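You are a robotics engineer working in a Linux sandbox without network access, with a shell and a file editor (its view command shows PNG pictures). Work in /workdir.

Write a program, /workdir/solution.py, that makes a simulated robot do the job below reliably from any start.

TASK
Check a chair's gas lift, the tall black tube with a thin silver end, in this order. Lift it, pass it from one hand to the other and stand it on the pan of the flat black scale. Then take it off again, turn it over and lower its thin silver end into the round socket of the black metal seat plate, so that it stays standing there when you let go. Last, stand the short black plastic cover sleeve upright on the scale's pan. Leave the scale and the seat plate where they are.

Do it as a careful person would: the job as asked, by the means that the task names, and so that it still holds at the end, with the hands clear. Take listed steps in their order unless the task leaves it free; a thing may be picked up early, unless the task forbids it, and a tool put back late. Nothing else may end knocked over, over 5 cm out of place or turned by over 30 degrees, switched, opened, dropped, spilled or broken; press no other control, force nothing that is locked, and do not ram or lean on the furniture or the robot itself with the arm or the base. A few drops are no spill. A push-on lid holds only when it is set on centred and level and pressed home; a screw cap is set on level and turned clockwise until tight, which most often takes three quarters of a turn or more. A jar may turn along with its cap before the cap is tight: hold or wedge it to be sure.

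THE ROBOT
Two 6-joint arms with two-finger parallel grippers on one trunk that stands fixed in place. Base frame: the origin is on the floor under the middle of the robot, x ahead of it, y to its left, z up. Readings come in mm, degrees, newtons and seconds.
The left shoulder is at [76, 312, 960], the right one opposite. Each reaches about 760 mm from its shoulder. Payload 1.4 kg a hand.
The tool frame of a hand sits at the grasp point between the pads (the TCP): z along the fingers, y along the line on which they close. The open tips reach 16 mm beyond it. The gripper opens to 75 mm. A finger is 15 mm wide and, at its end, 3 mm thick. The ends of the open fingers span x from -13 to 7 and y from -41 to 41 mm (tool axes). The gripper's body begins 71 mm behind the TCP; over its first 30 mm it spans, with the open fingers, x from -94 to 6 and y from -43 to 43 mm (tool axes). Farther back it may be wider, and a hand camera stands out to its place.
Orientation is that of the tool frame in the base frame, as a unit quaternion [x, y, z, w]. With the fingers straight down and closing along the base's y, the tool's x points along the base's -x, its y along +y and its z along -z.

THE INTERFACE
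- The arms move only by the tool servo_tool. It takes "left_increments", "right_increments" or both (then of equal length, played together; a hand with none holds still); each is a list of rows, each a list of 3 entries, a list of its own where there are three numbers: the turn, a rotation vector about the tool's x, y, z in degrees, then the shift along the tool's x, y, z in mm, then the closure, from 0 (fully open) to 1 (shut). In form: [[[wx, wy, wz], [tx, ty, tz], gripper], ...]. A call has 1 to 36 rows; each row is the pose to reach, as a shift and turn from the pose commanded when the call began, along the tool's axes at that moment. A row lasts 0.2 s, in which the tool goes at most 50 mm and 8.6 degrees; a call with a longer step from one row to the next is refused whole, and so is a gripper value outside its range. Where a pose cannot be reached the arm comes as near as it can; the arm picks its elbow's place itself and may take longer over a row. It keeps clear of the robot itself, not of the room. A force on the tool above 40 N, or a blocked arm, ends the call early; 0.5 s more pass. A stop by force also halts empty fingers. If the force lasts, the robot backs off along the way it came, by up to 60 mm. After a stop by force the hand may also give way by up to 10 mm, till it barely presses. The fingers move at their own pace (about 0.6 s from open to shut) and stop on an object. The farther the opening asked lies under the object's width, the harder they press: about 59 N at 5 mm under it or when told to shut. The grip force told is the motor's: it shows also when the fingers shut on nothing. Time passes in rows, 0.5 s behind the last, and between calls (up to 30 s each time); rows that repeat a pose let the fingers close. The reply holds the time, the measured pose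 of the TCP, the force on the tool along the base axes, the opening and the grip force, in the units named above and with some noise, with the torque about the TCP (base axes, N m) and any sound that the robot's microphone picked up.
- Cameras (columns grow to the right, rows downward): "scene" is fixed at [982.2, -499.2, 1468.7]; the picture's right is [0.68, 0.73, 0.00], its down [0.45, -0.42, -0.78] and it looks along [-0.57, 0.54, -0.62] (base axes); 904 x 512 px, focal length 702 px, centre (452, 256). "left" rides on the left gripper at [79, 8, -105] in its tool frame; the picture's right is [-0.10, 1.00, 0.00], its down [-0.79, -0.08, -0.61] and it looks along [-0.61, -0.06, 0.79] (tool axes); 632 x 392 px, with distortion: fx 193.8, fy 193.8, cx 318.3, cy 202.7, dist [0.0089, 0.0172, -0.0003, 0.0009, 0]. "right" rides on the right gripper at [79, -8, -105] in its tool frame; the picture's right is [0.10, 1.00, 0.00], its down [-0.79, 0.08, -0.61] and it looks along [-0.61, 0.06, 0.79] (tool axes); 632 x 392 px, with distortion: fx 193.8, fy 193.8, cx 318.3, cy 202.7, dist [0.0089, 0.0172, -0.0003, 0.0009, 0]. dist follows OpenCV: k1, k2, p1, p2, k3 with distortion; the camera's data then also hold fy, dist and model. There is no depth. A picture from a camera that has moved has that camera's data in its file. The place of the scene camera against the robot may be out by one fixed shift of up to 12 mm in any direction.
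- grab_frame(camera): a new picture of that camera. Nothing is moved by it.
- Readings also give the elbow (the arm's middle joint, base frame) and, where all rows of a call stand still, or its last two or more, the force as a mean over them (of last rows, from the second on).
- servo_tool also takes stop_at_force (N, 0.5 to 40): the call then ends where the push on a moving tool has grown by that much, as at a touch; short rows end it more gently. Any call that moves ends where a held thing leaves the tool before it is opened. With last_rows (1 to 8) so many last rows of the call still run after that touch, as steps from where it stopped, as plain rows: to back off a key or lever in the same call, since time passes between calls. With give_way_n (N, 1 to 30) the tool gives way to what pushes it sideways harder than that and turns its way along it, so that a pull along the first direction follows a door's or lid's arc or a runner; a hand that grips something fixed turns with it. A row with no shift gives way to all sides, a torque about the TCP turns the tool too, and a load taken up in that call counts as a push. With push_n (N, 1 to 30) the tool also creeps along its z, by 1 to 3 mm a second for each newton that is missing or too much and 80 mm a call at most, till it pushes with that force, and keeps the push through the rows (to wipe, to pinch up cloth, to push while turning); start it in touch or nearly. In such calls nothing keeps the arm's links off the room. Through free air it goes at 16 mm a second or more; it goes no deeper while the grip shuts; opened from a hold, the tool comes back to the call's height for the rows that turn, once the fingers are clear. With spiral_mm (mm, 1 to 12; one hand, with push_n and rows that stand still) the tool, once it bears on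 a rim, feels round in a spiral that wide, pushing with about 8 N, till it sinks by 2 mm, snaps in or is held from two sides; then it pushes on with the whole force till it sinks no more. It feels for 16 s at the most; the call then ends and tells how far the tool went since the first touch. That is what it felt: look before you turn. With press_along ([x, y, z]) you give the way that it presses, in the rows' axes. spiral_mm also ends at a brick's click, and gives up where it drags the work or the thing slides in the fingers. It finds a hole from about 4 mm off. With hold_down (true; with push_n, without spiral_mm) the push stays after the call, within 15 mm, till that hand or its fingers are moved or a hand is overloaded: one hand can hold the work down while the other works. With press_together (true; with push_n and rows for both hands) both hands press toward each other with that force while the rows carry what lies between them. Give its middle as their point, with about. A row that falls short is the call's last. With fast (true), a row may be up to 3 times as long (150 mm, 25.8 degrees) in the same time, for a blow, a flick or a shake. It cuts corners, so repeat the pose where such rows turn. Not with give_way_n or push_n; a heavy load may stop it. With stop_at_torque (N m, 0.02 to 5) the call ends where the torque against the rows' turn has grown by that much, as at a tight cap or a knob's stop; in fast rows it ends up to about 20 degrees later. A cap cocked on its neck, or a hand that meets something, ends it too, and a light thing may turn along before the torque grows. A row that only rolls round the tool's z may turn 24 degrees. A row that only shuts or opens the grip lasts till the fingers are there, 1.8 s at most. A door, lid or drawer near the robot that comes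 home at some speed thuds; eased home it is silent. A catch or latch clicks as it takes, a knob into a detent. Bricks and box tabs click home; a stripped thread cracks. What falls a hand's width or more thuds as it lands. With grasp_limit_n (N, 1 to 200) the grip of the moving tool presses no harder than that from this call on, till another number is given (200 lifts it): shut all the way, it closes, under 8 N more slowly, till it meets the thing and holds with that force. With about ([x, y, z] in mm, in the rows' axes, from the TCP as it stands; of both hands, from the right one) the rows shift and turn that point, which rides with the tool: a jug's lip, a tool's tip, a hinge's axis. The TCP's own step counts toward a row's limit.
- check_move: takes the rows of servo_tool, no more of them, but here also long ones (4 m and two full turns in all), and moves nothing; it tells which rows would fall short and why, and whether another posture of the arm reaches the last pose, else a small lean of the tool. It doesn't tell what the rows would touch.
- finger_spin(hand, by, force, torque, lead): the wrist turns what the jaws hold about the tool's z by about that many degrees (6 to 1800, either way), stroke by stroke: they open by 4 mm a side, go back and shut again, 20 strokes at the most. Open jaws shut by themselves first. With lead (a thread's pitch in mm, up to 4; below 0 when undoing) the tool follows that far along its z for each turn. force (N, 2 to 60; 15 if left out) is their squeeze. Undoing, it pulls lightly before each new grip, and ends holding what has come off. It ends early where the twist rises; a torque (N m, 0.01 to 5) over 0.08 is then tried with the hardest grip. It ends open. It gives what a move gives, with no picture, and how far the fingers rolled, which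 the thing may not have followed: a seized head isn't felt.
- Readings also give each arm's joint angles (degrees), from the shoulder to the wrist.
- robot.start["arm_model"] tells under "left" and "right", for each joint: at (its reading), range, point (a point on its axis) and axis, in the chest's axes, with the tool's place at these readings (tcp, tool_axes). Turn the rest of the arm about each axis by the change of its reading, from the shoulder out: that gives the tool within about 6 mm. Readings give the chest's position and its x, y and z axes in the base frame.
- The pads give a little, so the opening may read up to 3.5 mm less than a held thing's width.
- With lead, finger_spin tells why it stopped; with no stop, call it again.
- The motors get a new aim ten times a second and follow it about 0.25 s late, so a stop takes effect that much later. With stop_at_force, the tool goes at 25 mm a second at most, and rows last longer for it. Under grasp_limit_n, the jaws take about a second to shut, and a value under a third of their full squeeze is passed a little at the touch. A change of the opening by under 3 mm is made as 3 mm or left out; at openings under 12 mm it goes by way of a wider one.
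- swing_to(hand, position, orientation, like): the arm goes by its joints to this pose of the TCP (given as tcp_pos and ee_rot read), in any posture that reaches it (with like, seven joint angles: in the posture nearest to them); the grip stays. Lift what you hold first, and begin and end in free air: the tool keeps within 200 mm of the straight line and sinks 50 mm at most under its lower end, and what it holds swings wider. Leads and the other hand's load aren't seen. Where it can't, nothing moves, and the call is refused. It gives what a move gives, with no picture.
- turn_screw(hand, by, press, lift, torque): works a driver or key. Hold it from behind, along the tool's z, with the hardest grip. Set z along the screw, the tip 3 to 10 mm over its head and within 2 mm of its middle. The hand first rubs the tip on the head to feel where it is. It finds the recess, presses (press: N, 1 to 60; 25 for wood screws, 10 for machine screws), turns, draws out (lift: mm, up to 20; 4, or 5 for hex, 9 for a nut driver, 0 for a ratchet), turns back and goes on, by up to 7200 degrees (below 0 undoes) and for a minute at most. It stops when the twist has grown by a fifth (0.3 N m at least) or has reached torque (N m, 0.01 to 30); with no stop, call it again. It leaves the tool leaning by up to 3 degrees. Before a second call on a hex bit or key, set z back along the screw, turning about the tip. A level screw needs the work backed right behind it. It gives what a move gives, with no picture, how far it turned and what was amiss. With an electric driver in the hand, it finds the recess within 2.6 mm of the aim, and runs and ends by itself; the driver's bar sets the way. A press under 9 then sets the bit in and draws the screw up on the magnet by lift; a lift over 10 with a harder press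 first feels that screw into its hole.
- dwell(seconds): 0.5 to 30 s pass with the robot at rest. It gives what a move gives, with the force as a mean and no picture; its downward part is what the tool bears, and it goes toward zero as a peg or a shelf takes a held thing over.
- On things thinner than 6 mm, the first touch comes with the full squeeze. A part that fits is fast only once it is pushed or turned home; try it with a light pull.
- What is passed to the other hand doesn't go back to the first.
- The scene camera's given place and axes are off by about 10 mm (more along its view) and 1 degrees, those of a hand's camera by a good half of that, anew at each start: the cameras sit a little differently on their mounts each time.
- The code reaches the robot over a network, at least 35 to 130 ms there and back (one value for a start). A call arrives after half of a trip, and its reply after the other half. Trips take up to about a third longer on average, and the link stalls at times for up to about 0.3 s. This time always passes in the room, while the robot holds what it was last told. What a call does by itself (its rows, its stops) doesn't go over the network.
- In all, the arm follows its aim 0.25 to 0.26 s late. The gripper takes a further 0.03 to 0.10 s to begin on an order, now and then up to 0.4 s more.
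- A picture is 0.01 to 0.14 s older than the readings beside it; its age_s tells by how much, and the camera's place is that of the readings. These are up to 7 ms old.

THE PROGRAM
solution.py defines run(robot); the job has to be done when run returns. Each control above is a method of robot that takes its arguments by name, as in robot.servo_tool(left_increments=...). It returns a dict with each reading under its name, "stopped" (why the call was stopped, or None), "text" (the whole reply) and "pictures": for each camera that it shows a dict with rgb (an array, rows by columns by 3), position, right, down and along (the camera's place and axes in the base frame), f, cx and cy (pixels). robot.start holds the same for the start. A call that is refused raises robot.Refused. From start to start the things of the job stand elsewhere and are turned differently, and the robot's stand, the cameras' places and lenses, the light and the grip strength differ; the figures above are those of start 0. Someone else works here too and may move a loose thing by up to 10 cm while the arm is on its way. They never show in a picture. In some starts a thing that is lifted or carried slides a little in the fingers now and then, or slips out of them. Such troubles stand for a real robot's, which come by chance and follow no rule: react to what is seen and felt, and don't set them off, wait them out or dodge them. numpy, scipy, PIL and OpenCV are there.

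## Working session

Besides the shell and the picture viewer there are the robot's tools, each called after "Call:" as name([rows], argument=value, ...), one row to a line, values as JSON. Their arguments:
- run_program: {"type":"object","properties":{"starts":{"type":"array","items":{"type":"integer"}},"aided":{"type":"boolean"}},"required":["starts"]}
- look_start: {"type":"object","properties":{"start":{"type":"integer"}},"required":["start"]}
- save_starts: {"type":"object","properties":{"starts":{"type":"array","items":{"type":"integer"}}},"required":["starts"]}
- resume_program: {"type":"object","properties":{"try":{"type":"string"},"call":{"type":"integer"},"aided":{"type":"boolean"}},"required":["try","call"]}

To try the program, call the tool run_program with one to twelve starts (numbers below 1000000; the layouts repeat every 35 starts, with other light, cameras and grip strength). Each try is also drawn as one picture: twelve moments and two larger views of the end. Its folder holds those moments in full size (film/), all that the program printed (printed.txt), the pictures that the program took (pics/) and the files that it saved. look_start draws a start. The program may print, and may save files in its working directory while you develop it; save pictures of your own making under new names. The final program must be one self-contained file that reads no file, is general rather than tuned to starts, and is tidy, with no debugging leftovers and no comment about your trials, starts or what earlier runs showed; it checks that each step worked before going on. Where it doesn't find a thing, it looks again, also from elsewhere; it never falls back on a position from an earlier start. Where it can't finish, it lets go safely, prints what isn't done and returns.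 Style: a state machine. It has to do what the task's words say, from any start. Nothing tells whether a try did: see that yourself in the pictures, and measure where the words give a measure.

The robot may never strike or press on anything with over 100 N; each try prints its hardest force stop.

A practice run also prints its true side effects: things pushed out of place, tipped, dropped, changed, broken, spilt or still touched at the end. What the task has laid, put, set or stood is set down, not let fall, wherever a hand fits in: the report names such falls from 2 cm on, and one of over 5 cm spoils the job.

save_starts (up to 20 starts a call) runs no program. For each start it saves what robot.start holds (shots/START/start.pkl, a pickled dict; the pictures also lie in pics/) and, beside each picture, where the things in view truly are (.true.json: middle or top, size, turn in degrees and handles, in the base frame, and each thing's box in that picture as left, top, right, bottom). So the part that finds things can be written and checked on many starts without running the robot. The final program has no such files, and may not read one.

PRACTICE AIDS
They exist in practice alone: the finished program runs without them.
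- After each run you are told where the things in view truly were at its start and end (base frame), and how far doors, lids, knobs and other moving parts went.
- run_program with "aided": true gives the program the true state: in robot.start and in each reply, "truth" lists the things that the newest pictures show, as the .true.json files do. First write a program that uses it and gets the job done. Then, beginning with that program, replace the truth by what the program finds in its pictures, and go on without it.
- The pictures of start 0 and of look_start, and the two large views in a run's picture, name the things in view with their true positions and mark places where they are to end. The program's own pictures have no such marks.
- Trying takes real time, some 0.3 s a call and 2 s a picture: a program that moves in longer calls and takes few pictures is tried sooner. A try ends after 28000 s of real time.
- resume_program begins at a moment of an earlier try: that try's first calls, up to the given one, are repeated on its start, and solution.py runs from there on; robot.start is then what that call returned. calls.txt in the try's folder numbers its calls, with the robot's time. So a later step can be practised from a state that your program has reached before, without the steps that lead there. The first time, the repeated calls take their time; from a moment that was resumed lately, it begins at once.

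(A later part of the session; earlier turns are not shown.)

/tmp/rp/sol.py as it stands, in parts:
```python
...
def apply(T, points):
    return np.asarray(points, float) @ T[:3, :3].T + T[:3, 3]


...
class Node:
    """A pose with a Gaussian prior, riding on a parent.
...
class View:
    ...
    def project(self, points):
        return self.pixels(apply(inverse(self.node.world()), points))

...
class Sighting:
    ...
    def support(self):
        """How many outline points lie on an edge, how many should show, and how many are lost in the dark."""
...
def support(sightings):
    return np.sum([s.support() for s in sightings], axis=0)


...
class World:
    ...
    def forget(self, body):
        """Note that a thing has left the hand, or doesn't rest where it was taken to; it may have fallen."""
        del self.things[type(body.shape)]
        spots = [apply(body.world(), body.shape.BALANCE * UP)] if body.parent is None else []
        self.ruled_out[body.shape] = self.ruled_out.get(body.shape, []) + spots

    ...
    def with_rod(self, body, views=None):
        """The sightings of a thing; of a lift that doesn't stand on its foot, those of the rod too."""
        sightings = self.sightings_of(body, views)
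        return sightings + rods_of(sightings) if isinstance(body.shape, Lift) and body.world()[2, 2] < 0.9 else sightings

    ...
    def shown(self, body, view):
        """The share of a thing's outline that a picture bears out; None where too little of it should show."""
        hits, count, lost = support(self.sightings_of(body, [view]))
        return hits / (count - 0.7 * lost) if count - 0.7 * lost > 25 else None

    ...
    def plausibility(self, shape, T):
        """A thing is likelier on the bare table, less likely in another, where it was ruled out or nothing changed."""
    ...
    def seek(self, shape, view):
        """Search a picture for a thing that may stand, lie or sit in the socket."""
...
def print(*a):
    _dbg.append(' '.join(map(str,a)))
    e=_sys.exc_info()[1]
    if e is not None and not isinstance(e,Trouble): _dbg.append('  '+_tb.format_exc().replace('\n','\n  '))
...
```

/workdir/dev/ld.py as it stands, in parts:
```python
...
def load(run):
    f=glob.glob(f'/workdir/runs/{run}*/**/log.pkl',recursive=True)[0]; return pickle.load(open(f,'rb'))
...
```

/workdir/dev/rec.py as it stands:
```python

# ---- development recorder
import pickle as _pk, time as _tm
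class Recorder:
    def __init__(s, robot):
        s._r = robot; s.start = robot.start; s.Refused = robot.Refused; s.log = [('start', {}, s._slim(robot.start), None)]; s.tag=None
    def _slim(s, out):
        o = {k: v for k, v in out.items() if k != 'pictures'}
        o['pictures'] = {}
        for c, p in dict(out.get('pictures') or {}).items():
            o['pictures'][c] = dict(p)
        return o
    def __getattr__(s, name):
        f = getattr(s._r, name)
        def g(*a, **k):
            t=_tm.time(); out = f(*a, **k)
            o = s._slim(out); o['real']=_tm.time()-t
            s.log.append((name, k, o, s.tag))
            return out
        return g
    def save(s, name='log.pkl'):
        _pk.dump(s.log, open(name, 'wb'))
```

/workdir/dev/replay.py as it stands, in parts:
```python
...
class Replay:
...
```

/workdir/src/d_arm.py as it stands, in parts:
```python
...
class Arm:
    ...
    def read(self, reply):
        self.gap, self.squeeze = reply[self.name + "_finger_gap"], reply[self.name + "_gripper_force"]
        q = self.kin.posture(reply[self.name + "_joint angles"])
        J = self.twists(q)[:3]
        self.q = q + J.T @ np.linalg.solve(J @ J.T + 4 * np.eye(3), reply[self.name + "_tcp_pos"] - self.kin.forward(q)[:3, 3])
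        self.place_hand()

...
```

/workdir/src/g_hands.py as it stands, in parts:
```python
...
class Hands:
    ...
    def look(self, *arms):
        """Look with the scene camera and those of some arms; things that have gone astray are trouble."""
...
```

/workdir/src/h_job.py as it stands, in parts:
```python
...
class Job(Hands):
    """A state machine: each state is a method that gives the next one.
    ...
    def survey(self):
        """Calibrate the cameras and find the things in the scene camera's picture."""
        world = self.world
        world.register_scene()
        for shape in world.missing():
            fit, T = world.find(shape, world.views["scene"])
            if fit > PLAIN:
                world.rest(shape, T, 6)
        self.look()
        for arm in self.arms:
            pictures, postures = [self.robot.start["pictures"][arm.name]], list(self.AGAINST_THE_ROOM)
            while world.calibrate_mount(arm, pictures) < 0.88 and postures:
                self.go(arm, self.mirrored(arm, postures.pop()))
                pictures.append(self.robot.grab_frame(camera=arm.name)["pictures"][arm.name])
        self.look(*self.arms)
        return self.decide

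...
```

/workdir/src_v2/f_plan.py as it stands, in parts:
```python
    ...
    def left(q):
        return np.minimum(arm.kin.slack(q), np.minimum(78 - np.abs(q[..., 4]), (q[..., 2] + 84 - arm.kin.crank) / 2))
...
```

```bash
cd /workdir/dev; cat > mkset.py <<'E'
"""for each logged fall: worlds (pickled) after each look of the search, with the lift missing"""
import sys; from replay import *; import copy,types,time
cases=[c for c in pickle.load(open('/workdir/dev/cases.pkl','rb')) if c[0][:3] not in('027','028','029','031','032')]
M=types.ModuleType('sol'); sys.modules['sol']=M
exec(''.join(open(f).read() for f in sorted(glob.glob('/workdir/src/[a-h]_*.py'))),M.__dict__)
os.makedirs('/tmp/set',exist_ok=True)
for run,k,end,c,tilt in cases[int(sys.argv[1])::2]:
    log=load(run); r=Replay(log); J=M.Job(r); W=J.world
    try:
        s=J.survey
        for _ in range(8):
            s=s()
            if W.bare.any(): break
    except Exception as e: print(run,'early',repr(e))
    lift=W.things[M.Lift]; lift.parent=J.left.hand; W.forget(lift); snaps=[]
    for i in range(k-2,end-2):
        if [log[j][0]=='grab_frame' and log[j][1]['camera'] for j in (i,i+1,i+2)]==['scene','left','right']:
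            for a in J.arms: a.read(log[i][2]); a.aim=a.q
            if snaps and max(np.abs(a.q-q).max() for a,q in zip(J.arms,last))<3: continue
            last=[a.q for a in J.arms]; r.log=log[:i]; W.look('left','right')
            for v in list(W.views.values())+[W.before]: v.maps={}
            for a in J.arms: a.robot=None
            W.robot=None; snaps.append(pickle.dumps(W)); W.robot=r
            if len(snaps)==9: break
    pickle.dump((run,k,c,tilt,snaps),open(f'/tmp/set/{run}_{k}.pkl','wb')); print(run,k,len(snaps),flush=True)
E
(python3 mkset.py 0 > /tmp/a.txt 2>&1 & python3 mkset.py 1 > /tmp/b.txt 2>&1; wait); cat /tmp/a.txt /tmp/b.txt | tr '\n' ';'; du -sh /tmp/set
cat > evset.py <<'E'
import sys,types,glob,pickle,time,numpy as np
M=types.ModuleType('sol'); sys.modules['sol']=M
exec(''.join(open(f).read() for f in sorted(glob.glob('/workdir/src/[a-h]_*.py'))),M.__dict__)
def worlds(f):
    run,k,c,tilt,snaps=pickle.load(open(f,'rb')); return c,tilt,[pickle.loads(s) for s in snaps]
def lift_of(W): return next(s for s in W.ruled_out if s.name=='gas lift')
if __name__=='__main__':
  for f in sorted(glob.glob('/tmp/set/*.pkl'))[int(sys.argv[1])::2]:
    c,tilt,Ws=worlds(f); o=[]; t=time.time()
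    for W in Ws[:int(sys.argv[2])]:
        sh=lift_of(W); s=[]
        for n,v in W.views.items():
            fit,T=W.seek(sh,v); e=np.linalg.norm(M.apply(T,[0,0,145])-c)
            if fit>.42: s.append(f"{n[0]}{fit*100:.0f}"+('+' if e<12 else f'~{e:.0f}' if e<110 else 'X'))
        o.append(' '.join(s) or '.')
    print(f[9:-4],c.round().astype(int),tilt,' | '.join(o),f'{time.time()-t:.0f}s',flush=True)
E
(timeout 480 python3 evset.py 0 5 > /tmp/a.txt 2>&1 & timeout 480 python3 evset.py 1 5 > /tmp/b.txt 2>&1; wait); sort /tmp/a.txt /tmp/b.txt
```

```text
Traceback (most recent call last):;  File "/workdir/dev/mkset.py", line 18, in <module>;    for a in J.arms: a.read(log[i][2]); a.aim=a.q;                     ~~~~~~^^^^^^^^^^^;  File "<string>", line 797, in read;KeyError: 'left_finger_gap';Traceback (most recent call last):;  File "/workdir/dev/mkset.py", line 18, in <module>;    for a in J.arms: a.read(log[i][2]); a.aim=a.q;                     ~~~~~~^^^^^^^^^^^;  File "<string>", line 797, in read;KeyError: 'left_finger_gap';4.0K	/tmp/set
```

```bash
cd /workdir/dev; sed -i "s/for a in J.arms: a.read(log\[i\]\[2\]); a.aim=a.q/for a in J.arms: a.read(next(log[j][2] for j in range(i,-1,-1) if 'left_finger_gap' in log[j][2])); a.aim=a.q/" mkset.py
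(python3 mkset.py 0 > /tmp/a.txt 2>&1 & python3 mkset.py 1 > /tmp/b.txt 2>&1; wait); cat /tmp/a.txt /tmp/b.txt | tr '\n' ';' | cut -c1-900; du -sh /tmp/set
```

```text
026_start41 125 1;030_start78 125 2;033_start80 122 9;033_start86 92 1;033_start87 121 8;033_start90 88 1;039_start234 92 9;039_start242 169 1;039_start242 273 9;039_start245 92 6;039_start246 124 9;030_start72 120 1;033_start80 89 1;033_start85 146 7;033_start86 146 9;033_start87 431 9;036_start217 121 1;039_start242 142 1;039_start242 193 4;039_start243 91 9;039_start245 309 6;
2.3G	/tmp/set
```

```bash
cd /workdir/dev; (timeout 560 python3 evset.py 0 5 > /tmp/a.txt 2>&1 & timeout 560 python3 evset.py 1 5 > /tmp/b.txt 2>&1; wait); sort /tmp/a.txt /tmp/b.txt
```

```text
026_start41_125 [ 724 -586  740] 90 s75+ l48X r64~97 7s
030_start72_120 [ 525 -577  740] 90 r75+ 9s
030_start78_125 [ 410 -562  740] 90 r64~95 | s65+ l70~21 r77+ 21s
033_start80_122 [545 205 740] 90 s79+ l74+ r63X | s81+ l53~92 r63X | s80+ l48+ r61X | s80+ l73+ r62X | s77+ l70+ r62+ 52s
033_start80_89 [539 161 746] 97 s62+ l70+ 6s
033_start85_146 [693 307 740] 90 s67+ l53+ r65~94 | s67+ l54X r55X | s67+ l46X r56X | s68+ l45X r54X | s68+ l47X r55X 55s
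033_start86_146 [ 650 -387  740] 90 s65+ r52+ | s65+ l53~78 r53~19 | s57+ r43~53 | s64+ l46X r52~20 | s62+ l45X r54~19 53s
033_start86_92 [ 779 -246  740] 90 s76+ l47X 7s
033_start87_121 [ 590 -390  740] 90 s51X | s50X l65+ r68+ | s54X r62~82 | s51X l67+ r67+ | s50X r59+ 50s
033_start87_431 [ 465 -466  745] 87 . | l66~19 r58X | r56~94 | r57X | r60~95 49s
033_start90_88 [ 773 -299  740] 90 s75+ 7s
036_start217_121 [ 328 -503  740] 90 s72+ r57+ 8s
039_start234_92 [ 470 -273  771] 76 r66~90 | . | . | r43~41 | s48X r45X 54s
039_start242_142 [ 527 -619  740] 90 s87+ r69+ 8s
039_start242_169 [ 552 -635  740] 90 s85+ r80+ 8s
039_start242_193 [ 648 -704  740] 90 s73+ r75+ | s44~45 r63~97 | s73+ l56X r64+ | s74+ r78+ 37s
039_start242_273 [ 704 -714  740] 90 s69+ r61~77 | s70+ r64~13 | s69+ l58+ r62+ | s70+ r53~16 | s68+ l43X r61+ 48s
039_start243_91 [ 705 -112  740] 90 s47~26 | s45~26 l47X | s46~26 r46X | s46~26 l43~105 r43X | s45~26 48s
039_start245_309 [ 626 -656  740] 90 s43X r52~34 | s42X l84+ r74+ | l75+ r73+ | s43X l86+ r73+ | s42X r70+ 44s
039_start245_92 [ 592 -638  740] 90 s42X r81+ | s43X l83+ r81+ | s43X r83+ | r82+ | s42X r77~95 41s
039_start246_124 [ 661 -386  745] 88 s52~96 l52X | s56~96 l50~93 r44~103 | s52~96 l51X r45~26 | s56~96 l46X r44~66 | s56~95 l50X r46~94 46s
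```

```bash
cd /workdir/dev; cat > t45.py <<'E'
from evset import *
import cv2
def draw(W,v,T,sh,c,z=3,half=70):
    b=M.Node(T,shape=sh); ss=W.with_rod(b,[v]); u=v.project(c[None])[0]; x0,y0=(np.clip(u-[half*1.3,half],0,v.size-[half*2.6,half*2])).astype(int)
    im=cv2.resize(np.ascontiguousarray((255*(v.rgb[y0:y0+2*half,x0:x0+int(2.6*half),::-1]/255.)**.75).astype(np.uint8)),None,fx=z,fy=z,interpolation=cv2.INTER_CUBIC)
    for s in ss:
        s.support()
        for p,e,cl in zip(s.uv,s.edge,s.clarity): cv2.circle(im,tuple(((p-[x0,y0]+.5)*z).astype(int).tolist()),1,(0,255,0) if cl>.4 and np.linalg.norm(p-e)<1 else (0,0,255),-1)
    return im
if __name__=='__main__':
  ims=[]
  for a in sys.argv[1:]:
    n,i,cam=a.split(':'); c,tilt,Ws=worlds(glob.glob(f'/tmp/set/*{n}*')[0]); W=Ws[int(i)]; sh=lift_of(W); v=W.views[cam]
    fit,T=W.seek(sh,v); b=M.Node(T,shape=sh)
    print(a,round(fit,2),round(W.plausibility(sh,T),2),[np.round(s.support()) for s in W.with_rod(b,[v])],M.apply(T,[0,0,145]).round(),c,T[:3,2].round(2),[round(W.shown(t,v) or 0,2) for t in W.things.values()])
    ims.append(draw(W,v,T,sh,c,z=2.5))
  while len(ims)%3: ims.append(0*ims[0])
  cv2.imwrite('/tmp/m.png',np.vstack([np.hstack(ims[i:i+3]) for i in range(0,len(ims),3)]))
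E
python3 t45.py 243_91:1:scene 246_124:1:scene 234_92:1:scene 87_121:1:scene 87_431:1:left 86_146:1:right
```

```text
243_91:1:scene 0.45 -0.05 [array([ 15., 122.,  37.]), array([14., 70.,  9.])] [ 719. -134.  740.] [ 705. -112.  740.] [ 0.91  0.42 -0.  ] [np.float64(0.95), np.float64(0.96), np.float64(0.24)]
246_124:1:scene 0.56 0.15 [array([ 63., 104.,  21.]), array([ 7., 45.,  1.])] [ 729. -453.  740.] [ 661. -386.  745.] [ 0.74 -0.67 -0.  ] [np.float64(0.72), np.float64(0.93), np.float64(0.98)]
234_92:1:scene 0.34 0.04 [array([40., 94., 39.]), array([ 8., 39., 31.])] [ 459. -290.  757.] [ 470. -273.  771.] [ 0.34 -0.94  0.06] [np.float64(0.88), np.float64(0.94), np.float64(0.98)]
87_121:1:scene 0.5 0.03 [array([52., 86., 27.]), array([0., 0., 0.])] [ 359. -381.  757.] [ 590. -390.  740.] [ 0.26 -0.96  0.09] [np.float64(0.97), np.float64(0.8), np.float64(0.99)]
87_431:1:left 0.66 0.14 [array([16., 61., 30.]), array([12., 27.,  7.])] [ 469. -448.  740.] [ 465. -466.  745.] [-0.85  0.53  0.  ] [np.float64(0.89), np.float64(0.96), np.float64(0.99)]
86_146:1:right 0.53 0.12 [array([29., 63., 21.]), array([11., 19.,  3.])] [ 634. -392.  750.] [ 650. -387.  740.] [ 0.94 -0.32 -0.08] [np.float64(0.95), 0, 0]
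```

View /tmp/m.png

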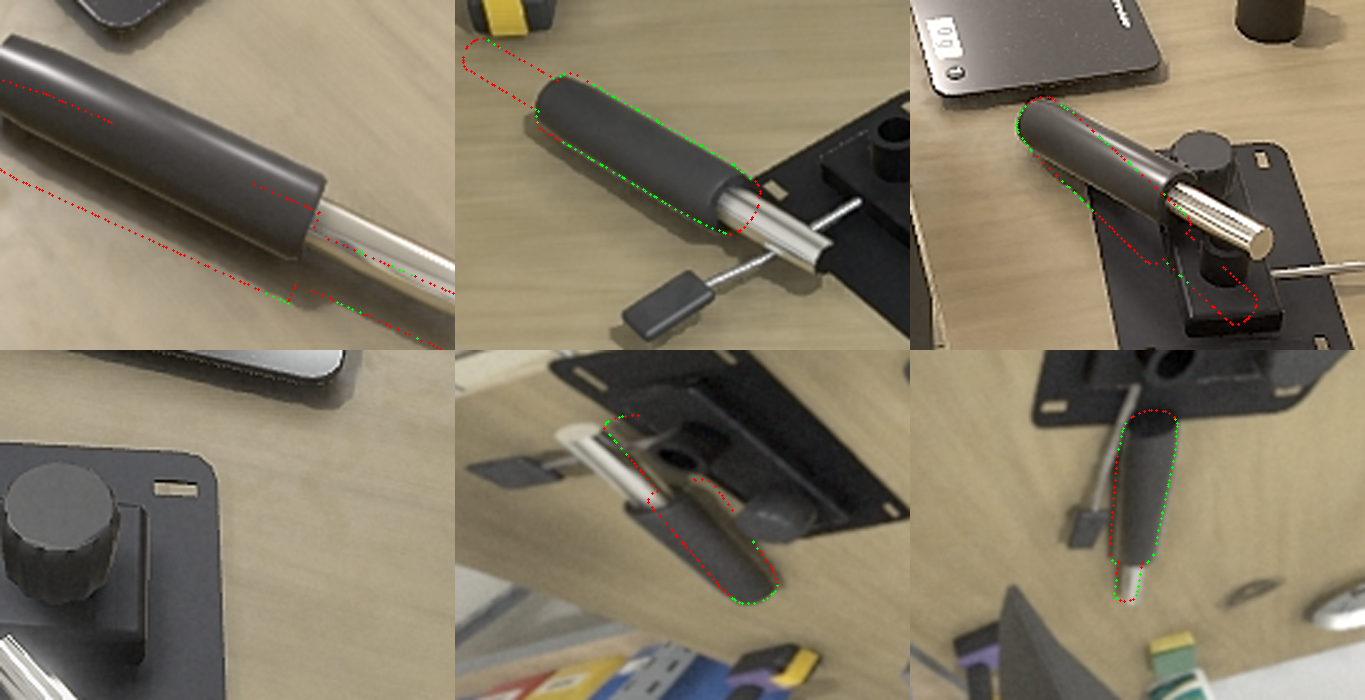

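```bash
cd /workdir && ls && wc -l src/*.py && ls runs | tail -15 && cat dev/mk.sh
```

```text
__pycache__
dev
pics
runs
shots
solution.py
src
src_old
src_v2
src_w10
src_w6
src_w7
src_w8
src_w9
start0
   179 src/a_geom.py
   211 src/b_shapes.py
   324 src/c_vision.py
   266 src/d_arm.py
   419 src/e_world.py
   198 src/f_plan.py
   236 src/g_hands.py
   518 src/h_job.py
  2351 total
037_start237
037_start238
037_start239
037_start240
037_start241
039_start233
039_start234
039_start242
039_start243
039_start244
039_start245
039_start246
039_start247
039_start248
039_start249
cd /workdir; (cat src/[a-h]_*.py dev/rec.py; sed -n '/^def draw/,$p' dev/shapes0.py; cat dev/hooks.py "$@") > solution.py; python3 -m py_compile solution.py
```

```bash
cd /workdir && cat src/e_world.py
```

```text
# ---------------------------------------------------------------- what stands where

AREA = (220, 988, -768, 640)
POLE = np.array([[0, 0, 860, 0, 0, 1600, 35.0]])
HALF_TURN, HEAD_DOWN = pose(rot([0, 0, 180])), pose(rot([180, 0, 0]))
NO_CAPSULES = np.zeros((0, 7))
PLAIN, LIKELY = 0.62, 0.45


def spun(place, spins):
    """A place turned about its own z axis by each of some angles."""
    S = np.tile(np.eye(4), np.shape(spins) + (1, 1))
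    S[..., :3, :3] = turn_about(2, spins)
    return place @ S


def lying(shape, headings, slope=0.0):
    """Poses of a round thing on its side, with its balance point over the origin."""
    return spun(pose(None, shape.RADIUS * UP), headings) @ pose(rot([0, 90 + slope, 0])) @ pose(None, -shape.BALANCE * UP)


def perched(shape, places, slope):
    """Poses of a lying thing, tipped by some degrees so that it rests on the rim of one end."""
    middle, a = pose(None, shape.BALANCE * UP), np.radians(abs(slope))
    tipped = places @ middle @ pose(rot([0, slope, 0])) @ inverse(middle)
    return raised(tipped, shape.BALANCE * np.sin(a) - shape.RADIUS * (1 - np.cos(a)))


def other_way_round(shape, T):
    """The pose that looks most like T: a flat thing half turned, a round one end for end."""
    return T @ HALF_TURN if shape.slab is not None else T @ pose(None, 2 * shape.MIDDLE * UP) @ HEAD_DOWN


def upright(T):
    return bool(abs(T[2, 2]) > 0.9)


def levelled(shape, T):
    """The nearest pose in which a thing truly stands or lies, and the point that it is turned about."""
    if upright(T):
        return turned(T, align(T[:3, 2], UP * np.sign(T[2, 2])), T[:3, 3]), T[:3, 3]
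    middle = apply(T, shape.BALANCE * UP)
    return turned(T, align(T[:3, 2], T[:3, 2] * [1, 1, 0]), middle), middle


def along(T, heights):
    """Points on the axis of a thing at poses T."""
    return T[..., None, :3, 3] + np.asarray(heights, float)[:, None] * T[..., None, :3, 2]


def height_of(grip):
    """How far up its axis a thing is held."""
    return inverse(grip)[2, 3]


def slide_of(grip, mm):
    """A held thing may slide along the pads and swivel between them, but hardly anything else."""
    tight = min(mm, 4)
    return spread(mm, 0.12 * tight, 0.5 * mm, 0.08 * tight, 0.5 * mm, 0.1 * tight, about=-grip[:3, 3])


def unsure(body):
    return np.abs(body.root).max() > 3


def room_in(cells):
    """For a map of free cells, padded by one all round, the mm from each to the nearest that isn't free."""
    return 10 * cv2.distanceTransform(np.pad(cv2.medianBlur(cells.astype(np.uint8), 3), 1), cv2.DIST_L2, 5) - 5


def rods_of(sightings):
    return [Sighting(s.view, Node(np.eye(4), parent=s.body, shape=Rod()), s.others) for s in sightings]


def merit(sightings):
    """How much speaks for a pose: outline on edges counts for it, outline plainly off them against it."""
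    return support(sightings) @ [1, -0.5, 0.3]


class World:
    """The cameras and the things, kept up to date by fitting their outlines to pictures."""

    SHAPES = (Plate(), Scale(), Lift(), Cover())

    def __init__(self, robot, arms):
        self.robot, self.arms = robot, arms
        self.scene = Node(camera_pose(robot.start["pictures"]["scene"]), spread(10, 10, 10, 0.7, 0.7, 0.7))
        self.chest = Node(np.eye(4), shape=Chest())
        self.things, self.views, self.sightings, self.ruled_out, self.before = {}, {}, [], {}, None
        xs, ys = np.arange(AREA[0], AREA[1], 10), np.arange(AREA[2], AREA[3], 10)
        self.cells = grid_of(xs, ys, [TABLE])
        self.bare = np.zeros((len(ys), len(xs)), bool)
        self.bare_room = self.known_room = room_in(self.bare)

    def rest(self, shape, T, mm):
        """Note that a thing rests at about this pose."""
        self.things[type(shape)] = Node(T, self.play_of(shape, T, mm), shape=shape)
        return self.things[type(shape)]

    @contextmanager
    def supposing(self, body, T):
        """Plan as if a thing rested at another pose."""
        self.rest(body.shape, T, 1)
        try:
            yield
        finally:
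            self.things[type(body.shape)] = body

    def forget(self, body):
        """Note that a thing has left the hand, or doesn't rest where it was taken to; it may have fallen."""
        del self.things[type(body.shape)]
        spots = [apply(body.world(), body.shape.BALANCE * UP)] if body.parent is None else []
        self.ruled_out[body.shape] = self.ruled_out.get(body.shape, []) + spots

    def missing(self):
        return [shape for shape in self.SHAPES if type(shape) not in self.things]

    def play_of(self, shape, T, mm):
        """The ways in which a thing that rests at T may be off."""
        if shape.slab is not None:
            return spread(mm, mm, 0, 0, 0, mm / 2.5)
        if upright(T):
            lean = 0.7 * mm * (T[2, 2] < 0)
            return spread(mm, mm, 0, lean, lean, 0, about=shape.LENGTH * T[:3, 2])
        propped = mm * self.propped(shape, T)
        return spread(mm, mm, propped, propped / 2, propped / 2, mm / 2, about=shape.BALANCE * T[:3, 2])

    def loosen(self, body, mm):
        """Allow that a thing, at rest or held, has moved by some mm since it was seen."""
        body.commit(self.play_of(body.shape, body.local(), mm) if body.parent is None else slide_of(body.local(), mm))

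    def propped(self, shape, T):
        """Whether a fallen thing lies partly on a flat one."""
        return self.off_flats(along(T, np.linspace(0, 1.7, 6) * shape.BALANCE)).min() < 0

    def bulk(self, but=None):
        return np.concatenate([NO_CAPSULES] + [moved_capsules(body.world(), body.shape.capsules)
                                               for body in self.things.values() if body is not but])

    def beside(self, kind, points):
        """How far points lie outside a flat thing's footprint."""
        if kind not in self.things:
            return np.full(len(points), np.inf)
        body = self.things[kind]
        return (np.abs(apply(inverse(body.world()), points)[:, :2]) - body.shape.slab[:2]).max(1)

    def off_flats(self, points):
        return np.minimum(self.beside(Scale, points), self.beside(Plate, points))

    def seat(self, tip_height=Plate.FLOOR_HEIGHT):
        """The lift's pose head down over the socket, with its tip at a height over the table."""
        return pose(None, apply(self.things[Plate].world(), Plate.SOCKET) + (tip_height + Lift.LENGTH) * UP) @ HEAD_DOWN

    def tip(self):
        """Where the lift's tip is, from the point of the table under the socket."""
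        return apply(self.things[Lift].world(), Lift.LENGTH * UP) - apply(self.things[Plate].world(), Plate.SOCKET)

    def in_socket(self):
        return self.things[Lift].parent is None and np.linalg.norm(self.tip() - Plate.FLOOR_HEIGHT * UP) < 8

    def on_pan(self, body):
        T = inverse(self.things[Scale].world()) @ body.world()
        inside = np.abs(T[:3, 3] - Scale.PAN) < np.r_[Scale.PAN_SIZE / 2 - body.shape.RADIUS + 3, 5]
        return body.parent is None and T[2, 2] > 0.9 and inside.all()

    # -- pictures

    def view(self, camera, picture=None):
        """A picture, new unless one is given, with what the robot itself hides of it."""
        picture = picture or self.robot.grab_frame(camera=camera)["pictures"][camera]
        blockers = [POLE]
        for arm in self.arms.values():
            capsules = arm.capsules(arm.q) + [0, 0, 0, 0, 0, 0, 5]
            blockers.append(capsules[arm.LINKS] if arm.name == camera else capsules)
        view = View(picture, self.scene if camera == "scene" else self.arms[camera].mount, np.concatenate(blockers))
        if camera != "scene":
            fingers, to_camera = Fingers(self.arms[camera].gap), inverse(view.node.local())
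            for part in fingers.sides(fingers.BULK) + [fingers.BODY]:
                hull = cv2.convexHull(np.clip(view.pixels(apply(to_camera, part)), -2000, 2000).astype(np.int32))
                cv2.fillConvexPoly(view.clear, hull, 0)
                cv2.polylines(view.clear, [hull], True, 0, 5)
        return view

    def register_scene(self):
        """Pin the scene camera to the robot's own beam."""
        self.views = {"scene": self.view("scene")}
        sightings = [Sighting(self.views["scene"], self.chest)]
        search(sightings, [self.scene])
        refine(sightings, [self.scene])
        self.scene.commit(spread(3, 3, 3, 0.2, 0.2, 0.2))

    def calibrate_mount(self, arm, pictures):
        """Find a camera on its mount from its open fingers; gives how well they fit."""
        fingers = Node(np.eye(4), parent=arm.hand, shape=Fingers(arm.gap))
        sightings = [Sighting(View(picture, arm.mount), fingers) for picture in pictures]
        arm.mount.reset(arm.nominal_mount, arm.mount.root)
        search(sightings, [arm.mount], ((4, 1.0), (2, 0.5), (2, 0.25), (2, 0.1)), 6000)
        refine(sightings, [arm.mount])
        arm.sample_view = self.view(arm.name, pictures[-1])
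        return max(hits / count for hits, count, _ in (s.support() for s in sightings))

    def look(self, *cameras):
        """Take pictures and bring the hands and the things into line with them; gives what has been moved."""
        for arm in self.arms.values():
            if arm.load is not None:
                self.loosen(arm.load, min(0.3 + np.abs(arm.q - arm.seen_at).max() / 3, 4))
            arm.before_looking()
        self.views = {camera: self.view(camera) for camera in ("scene",) + cameras}
        moved = self.follow_up([self.views["scene"]])
        self.fit()
        more = self.follow_up(list(self.views.values())) if cameras else []
        if self.reconsider() or more:
            self.fit()
        return moved + more

    def sightings_of(self, body, views=None):
        others = [b for b in self.things.values() if type(b.shape) is not type(body.shape)]
        return [Sighting(view, body, others) for view in views or self.views.values()]

    def with_rod(self, body, views=None):
        """The sightings of a thing; of a lift that doesn't stand on its foot, those of the rod too."""
        sightings = self.sightings_of(body, views)
        return sightings + rods_of(sightings) if isinstance(body.shape, Lift) and body.world()[2, 2] < 0.9 else sightings

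    def fit(self):
        bodies = list(self.things.values())
        self.sightings = [s for body in bodies for s in self.with_rod(body)]
        self.sightings = [s for s in self.sightings + self.sightings_of(self.chest, [self.views["scene"]]) if s.trace() > 6]
        loose = [body for body in bodies if body.parent is None and unsure(body)]
        for body in loose:
            search([s for s in self.sightings if s.body is body and s.view.node is self.scene], [body])
        unplaced = [arm.hand for arm in self.arms.values()]
        for arm in sorted(self.arms.values(), key=lambda a: a.load is not None):
            unplaced.remove(arm.hand)
            own = [s for s in self.sightings if (s.body.rides_on(arm.hand) or s.view.node.rides_on(arm.hand))
                   and not any(s.body.rides_on(hand) for hand in unplaced)]
            if own:
                anchors = [s for s in self.sightings if s.body in loose and s.view.node is self.scene]
                search(own + anchors, [arm.hand] + loose + [body for body in bodies if body is arm.load], WIDE_SEARCH, 5000)
        for body in loose:
            search([s for s in self.sightings if s.body is body], [body])
        refine(self.sightings, [self.scene] + [arm.hand for arm in self.arms.values()] + bodies)
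        self.scene.commit(spread(0.3, 0.3, 0.3, 0.02, 0.02, 0.02))
        for arm in self.arms.values():
            arm.after_looking()
        for body in bodies:
            self.loosen(body, 0.4 if body.parent is None else 0.1)

    def shown(self, body, view):
        """The share of a thing's outline that a picture bears out; None where too little of it should show."""
        hits, count, lost = support(self.sightings_of(body, [view]))
        return hits / (count - 0.7 * lost) if count - 0.7 * lost > 25 else None

    def confirms(self, body, camera=None, share=0.55):
        """Whether one of the last pictures, or a camera's, clearly shows the thing where it is taken to be."""
        return any((self.shown(body, view) or 0) > share for name, view in self.views.items() if camera in (None, name))

    def follow_up(self, views):
        """Find again what none of the pictures shows in its place; gives what has been moved."""
        moved = []
        for body in list(self.things.values()):
            T, shape = body.world(), body.shape
            shares = {view: share for view in views if (share := self.shown(body, view)) is not None}
            astray = shares and max(shares.values()) < (0.35 if shape.slab is None else 0.65)
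            if astray and body.parent is None and T[2, 2] > -0.9 and not unsure(body):
                places = [self.find(shape, view, apply(T, shape.BALANCE * UP), not upright(T))[1] for view in shares]
                fit, place = max(((self.rating(Node(P, shape=shape), views), P) for P in places), key=lambda f: f[0])
                if fit > max(0.5, self.rating(body, views) + 0.2):
                    moved.append(self.rest(shape, place, 4).shape)
        return moved

    def other_grips(self, arm):
        """The ways in which a load may have slid in the fingers, each fitted to the pictures.

        Where the pictures or the opening speak against its grip, it may be held anywhere along its length."""
        body, grip = arm.load, arm.load.local()
        seeds, rivals = [grip], []
        if not (self.confirms(body, share=0.4) and body.shape.fills(arm.gap, height_of(grip))):
            plumb = arm.hand.world()[2, :3] * [1, 0, 1] * np.sign(body.world()[2, 2])
            hanging = turned(grip, align(grip[:3, 2], plumb), np.zeros(3))
            heights = [h for h in np.arange(10, body.shape.LENGTH, 22) if body.shape.fills(arm.gap, h)]
            seeds += [T @ pose(None, (height_of(T) - h) * UP) for T in (grip, hanging) for h in heights]
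        for seed in seeds:
            rivals.append(Node(seed, slide_of(seed, 16), arm.hand, body.shape))
            search(self.sightings_of(rivals[-1]), rivals[-1:], WIDE_SEARCH)
            refine(self.sightings_of(rivals[-1]), rivals[-1:])
        return rivals

    def reconsider(self):
        """Try whether a load has slid far in the fingers, or a flat thing lies the other way round."""
        contests = [(arm.load, self.other_grips(arm)) for arm in self.arms.values() if arm.load is not None]
        contests += [(body, [Node(other_way_round(body.shape, body.local()), shape=body.shape)])
                     for body in self.things.values() if body.shape.slab is not None]
        changed = False
        for body, rivals in contests:
            rival = max(rivals, key=lambda node: merit(self.sightings_of(node)))
            if merit(self.sightings_of(rival)) > merit(self.sightings_of(body)) + 8:
                body.reset(rival.local(), body.root if body.parent is None else slide_of(rival.local(), 2))
                changed = True
        return changed

    def swap_ends(self):
        """The tube of a lying or held lift looks alike both ways round; gives whether the rod shows at its other end."""
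        body = self.things.get(Lift)
        if body is None or (body.parent is None and upright(body.world())):
            return False
        T = other_way_round(body.shape, body.local())
        own, other = (merit(tube + rods_of(tube)) for tube in map(self.sightings_of, (body, Node(T, None, body.parent, body.shape))))
        swap = other > max(own, 0) + 12
        if swap:
            body.reset(T, self.play_of(body.shape, T, 3) if body.parent is None else slide_of(T, 3))
        return swap

    # -- searching

    def rating(self, body, views):
        """The share of an outline that lies on edges; less where little of it shows or it isn't black."""
        hits, count, _ = support(self.with_rod(body, views))
        dark = 1.0 if isinstance(body.shape, Scale) else min(1.0, 0.3 + max(blackness(view, body) for view in views))
        return hits / (count + 25) * dark

    def plausibility(self, shape, T):
        """A thing is likelier on the bare table, less likely in another, where it was ruled out or nothing changed."""
        middle, points = apply(T, shape.BALANCE * UP), apply(T, shape.black)
        marks = -0.12 * min(2, sum(np.linalg.norm(middle - spot) < 40 for spot in self.ruled_out.get(shape, [])))
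        if shape.slab is None:
            others = self.bulk(self.things.get(type(shape)))
            marks -= 0.2 * (capsule_distance(moved_capsules(T, shape.capsules), others).min() < -18)
            if self.before is not None:
                known = self.elbow_room(points, clutter_only=True) > 0
                marks += np.mean(np.where(known, 0.15, -0.12) * (self.off_flats(points) > 12))
                marks -= 0.5 * max(self.unchanged(points[points[:, 2] < TABLE + 80], others).mean() - 0.4, 0)
        return marks

    def unchanged(self, points, blockers):
        """Which points the scene camera shows no darker than it did before the work began."""
        now = self.views["scene"]
        seen = now.sees(points, blockers) & self.before.sees(points) & (self.off_flats(points) > 20)
        index = now.index(now.project(points))
        return seen & (now.grey[index] > 0.8 * self.before.grey[index])

    def ground(self, shape, spots):
        """The heights at which a thing could rest at spots; nan where another is in the way."""
        if shape.slab is not None:
            return np.where(self.beside(Plate if isinstance(shape, Scale) else Scale, spots) > 70, TABLE, np.nan)
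        heights = TABLE + Scale.HEIGHT * (self.beside(Scale, spots) < 0)
        return np.where(self.beside(Plate, spots) > (10 if isinstance(shape, Cover) else -45), heights, np.nan)

    def find(self, shape, view, near=None, fallen=False):
        """Search for a thing, all over or near a point; gives how well the best place fits, and its pose."""
        area = AREA if near is None else (near[0] - 128, near[0] + 127, near[1] - 128, near[1] + 127)
        two_ways, headings = shape.slab is not None or fallen, np.arange(0, 180, 8)
        rests = lying(shape, headings) if fallen else spun(np.eye(4), np.arange(0, 180 if two_ways else 1, 6))
        found = scan(view, shape, rests, area, lambda spots: self.ground(shape, spots))
        if fallen and isinstance(shape, Lift):
            rests = np.concatenate([lying(shape, headings, slope) for slope in (-6.5, 6.5)])
            found += scan(view, shape, rests, area, lambda spots: np.where(self.off_flats(spots) < 120, TABLE + 11, np.nan), 6)
        fits = [(0.0, np.eye(4))]
        for T in found:
            for start in (T, other_way_round(shape, T))[:1 + two_ways]:
                body = Node(start, np.c_[self.play_of(shape, start, 9), spread(0, 0, 3, 0, 0, 0)], shape=shape)
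                sighting = self.sightings_of(body, [view])
                if fallen:
                    search(sighting, [body], tries=800)
                refine(sighting, [body], (6, 4, 2))
                place = raised(body.world(), -3 * body.z[-1])
                if fallen and not self.propped(shape, place):
                    place, point = levelled(shape, place)
                    place = raised(place, TABLE + shape.RADIUS - point[2])
                fits.append((self.rating(body, [view]) + self.plausibility(shape, place), place))
        return max(fits, key=lambda fit: fit[0])

    def seek(self, shape, view):
        """Search a picture for a thing that may stand, lie or sit in the socket."""
        fits = [self.find(shape, view)]
        if isinstance(shape, Lift) and Plate in self.things:
            fits.append((self.rating(Node(self.seat(), shape=shape), [view]), self.seat()))
        if shape.slab is None and shape in self.ruled_out and max(fit for fit, _ in fits) < 0.75:
            fits.append(self.find(shape, view, fallen=True))
        return max(fits, key=lambda fit: fit[0])

    def adopt(self, shape, guesses):
        """Take a thing to be at one of some (fit, pose): of those that fit best, the one on which the pictures agree."""
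        best = max(fit for fit, _ in guesses)
        bodies = [Node(T, self.play_of(shape, T, 6), shape=shape) for fit, T in guesses if fit > best - 0.1]
        for body in bodies:
            refine(self.with_rod(body), [body], (6, 4, 2))
        self.rest(shape, max(bodies, key=lambda body: merit(self.with_rod(body))).mean, 10)

    # -- the table

    def map_table(self, view):
        """Note the cells that a picture shows to be bare table: those that look like most of it."""
        beside = self.off_flats(self.cells)
        seen = view.sees(self.cells, self.bulk() + [0, 0, 0, 0, 0, 0, 3]) & (beside > 0)
        seen &= apply(inverse(self.things[Scale].world()), self.cells)[:, 1] > -Scale.slab[1]
        near = seen & (beside < 150)
        if near.sum() > 80:
            colours = np.log(cv2.blur(view.rgb, (3, 3))[view.index(view.project(self.cells))] + 8.0)
            off = colours - np.median(colours[near], axis=0)
            bright = off.mean(1)
            alike = (np.abs(bright + 0.1) < 0.45) & (np.abs(off - bright[:, None]).max(1) < 0.08)
            self.bare |= (seen & alike).reshape(self.bare.shape)
            taken = (beside < 30) | (capsule_distance(np.c_[self.cells, self.cells, 0 * beside], self.bulk()) < 35)
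            self.bare_room, self.known_room = room_in(self.bare), room_in(self.bare | taken.reshape(self.bare.shape))

    def remember_scene(self):
        """Keep the scene camera's picture, without the things in it, as the background of later searches."""
        self.before = self.views["scene"]
        self.before.blockers = np.r_[self.before.blockers, self.bulk() + [0, 0, 0, 0, 0, 0, 6]]

    def elbow_room(self, points, clutter_only=False):
        """How far points lie from all that isn't known to be bare table, or only from what is wholly unknown."""
        room = self.known_room if clutter_only else self.bare_room
        index = np.rint((points[..., :2] - self.cells[0, :2]) / 10).astype(int) + 1
        index = np.clip(index, 0, np.array(room.shape[::-1]) - 1)
        return room[index[..., 1], index[..., 0]]
```

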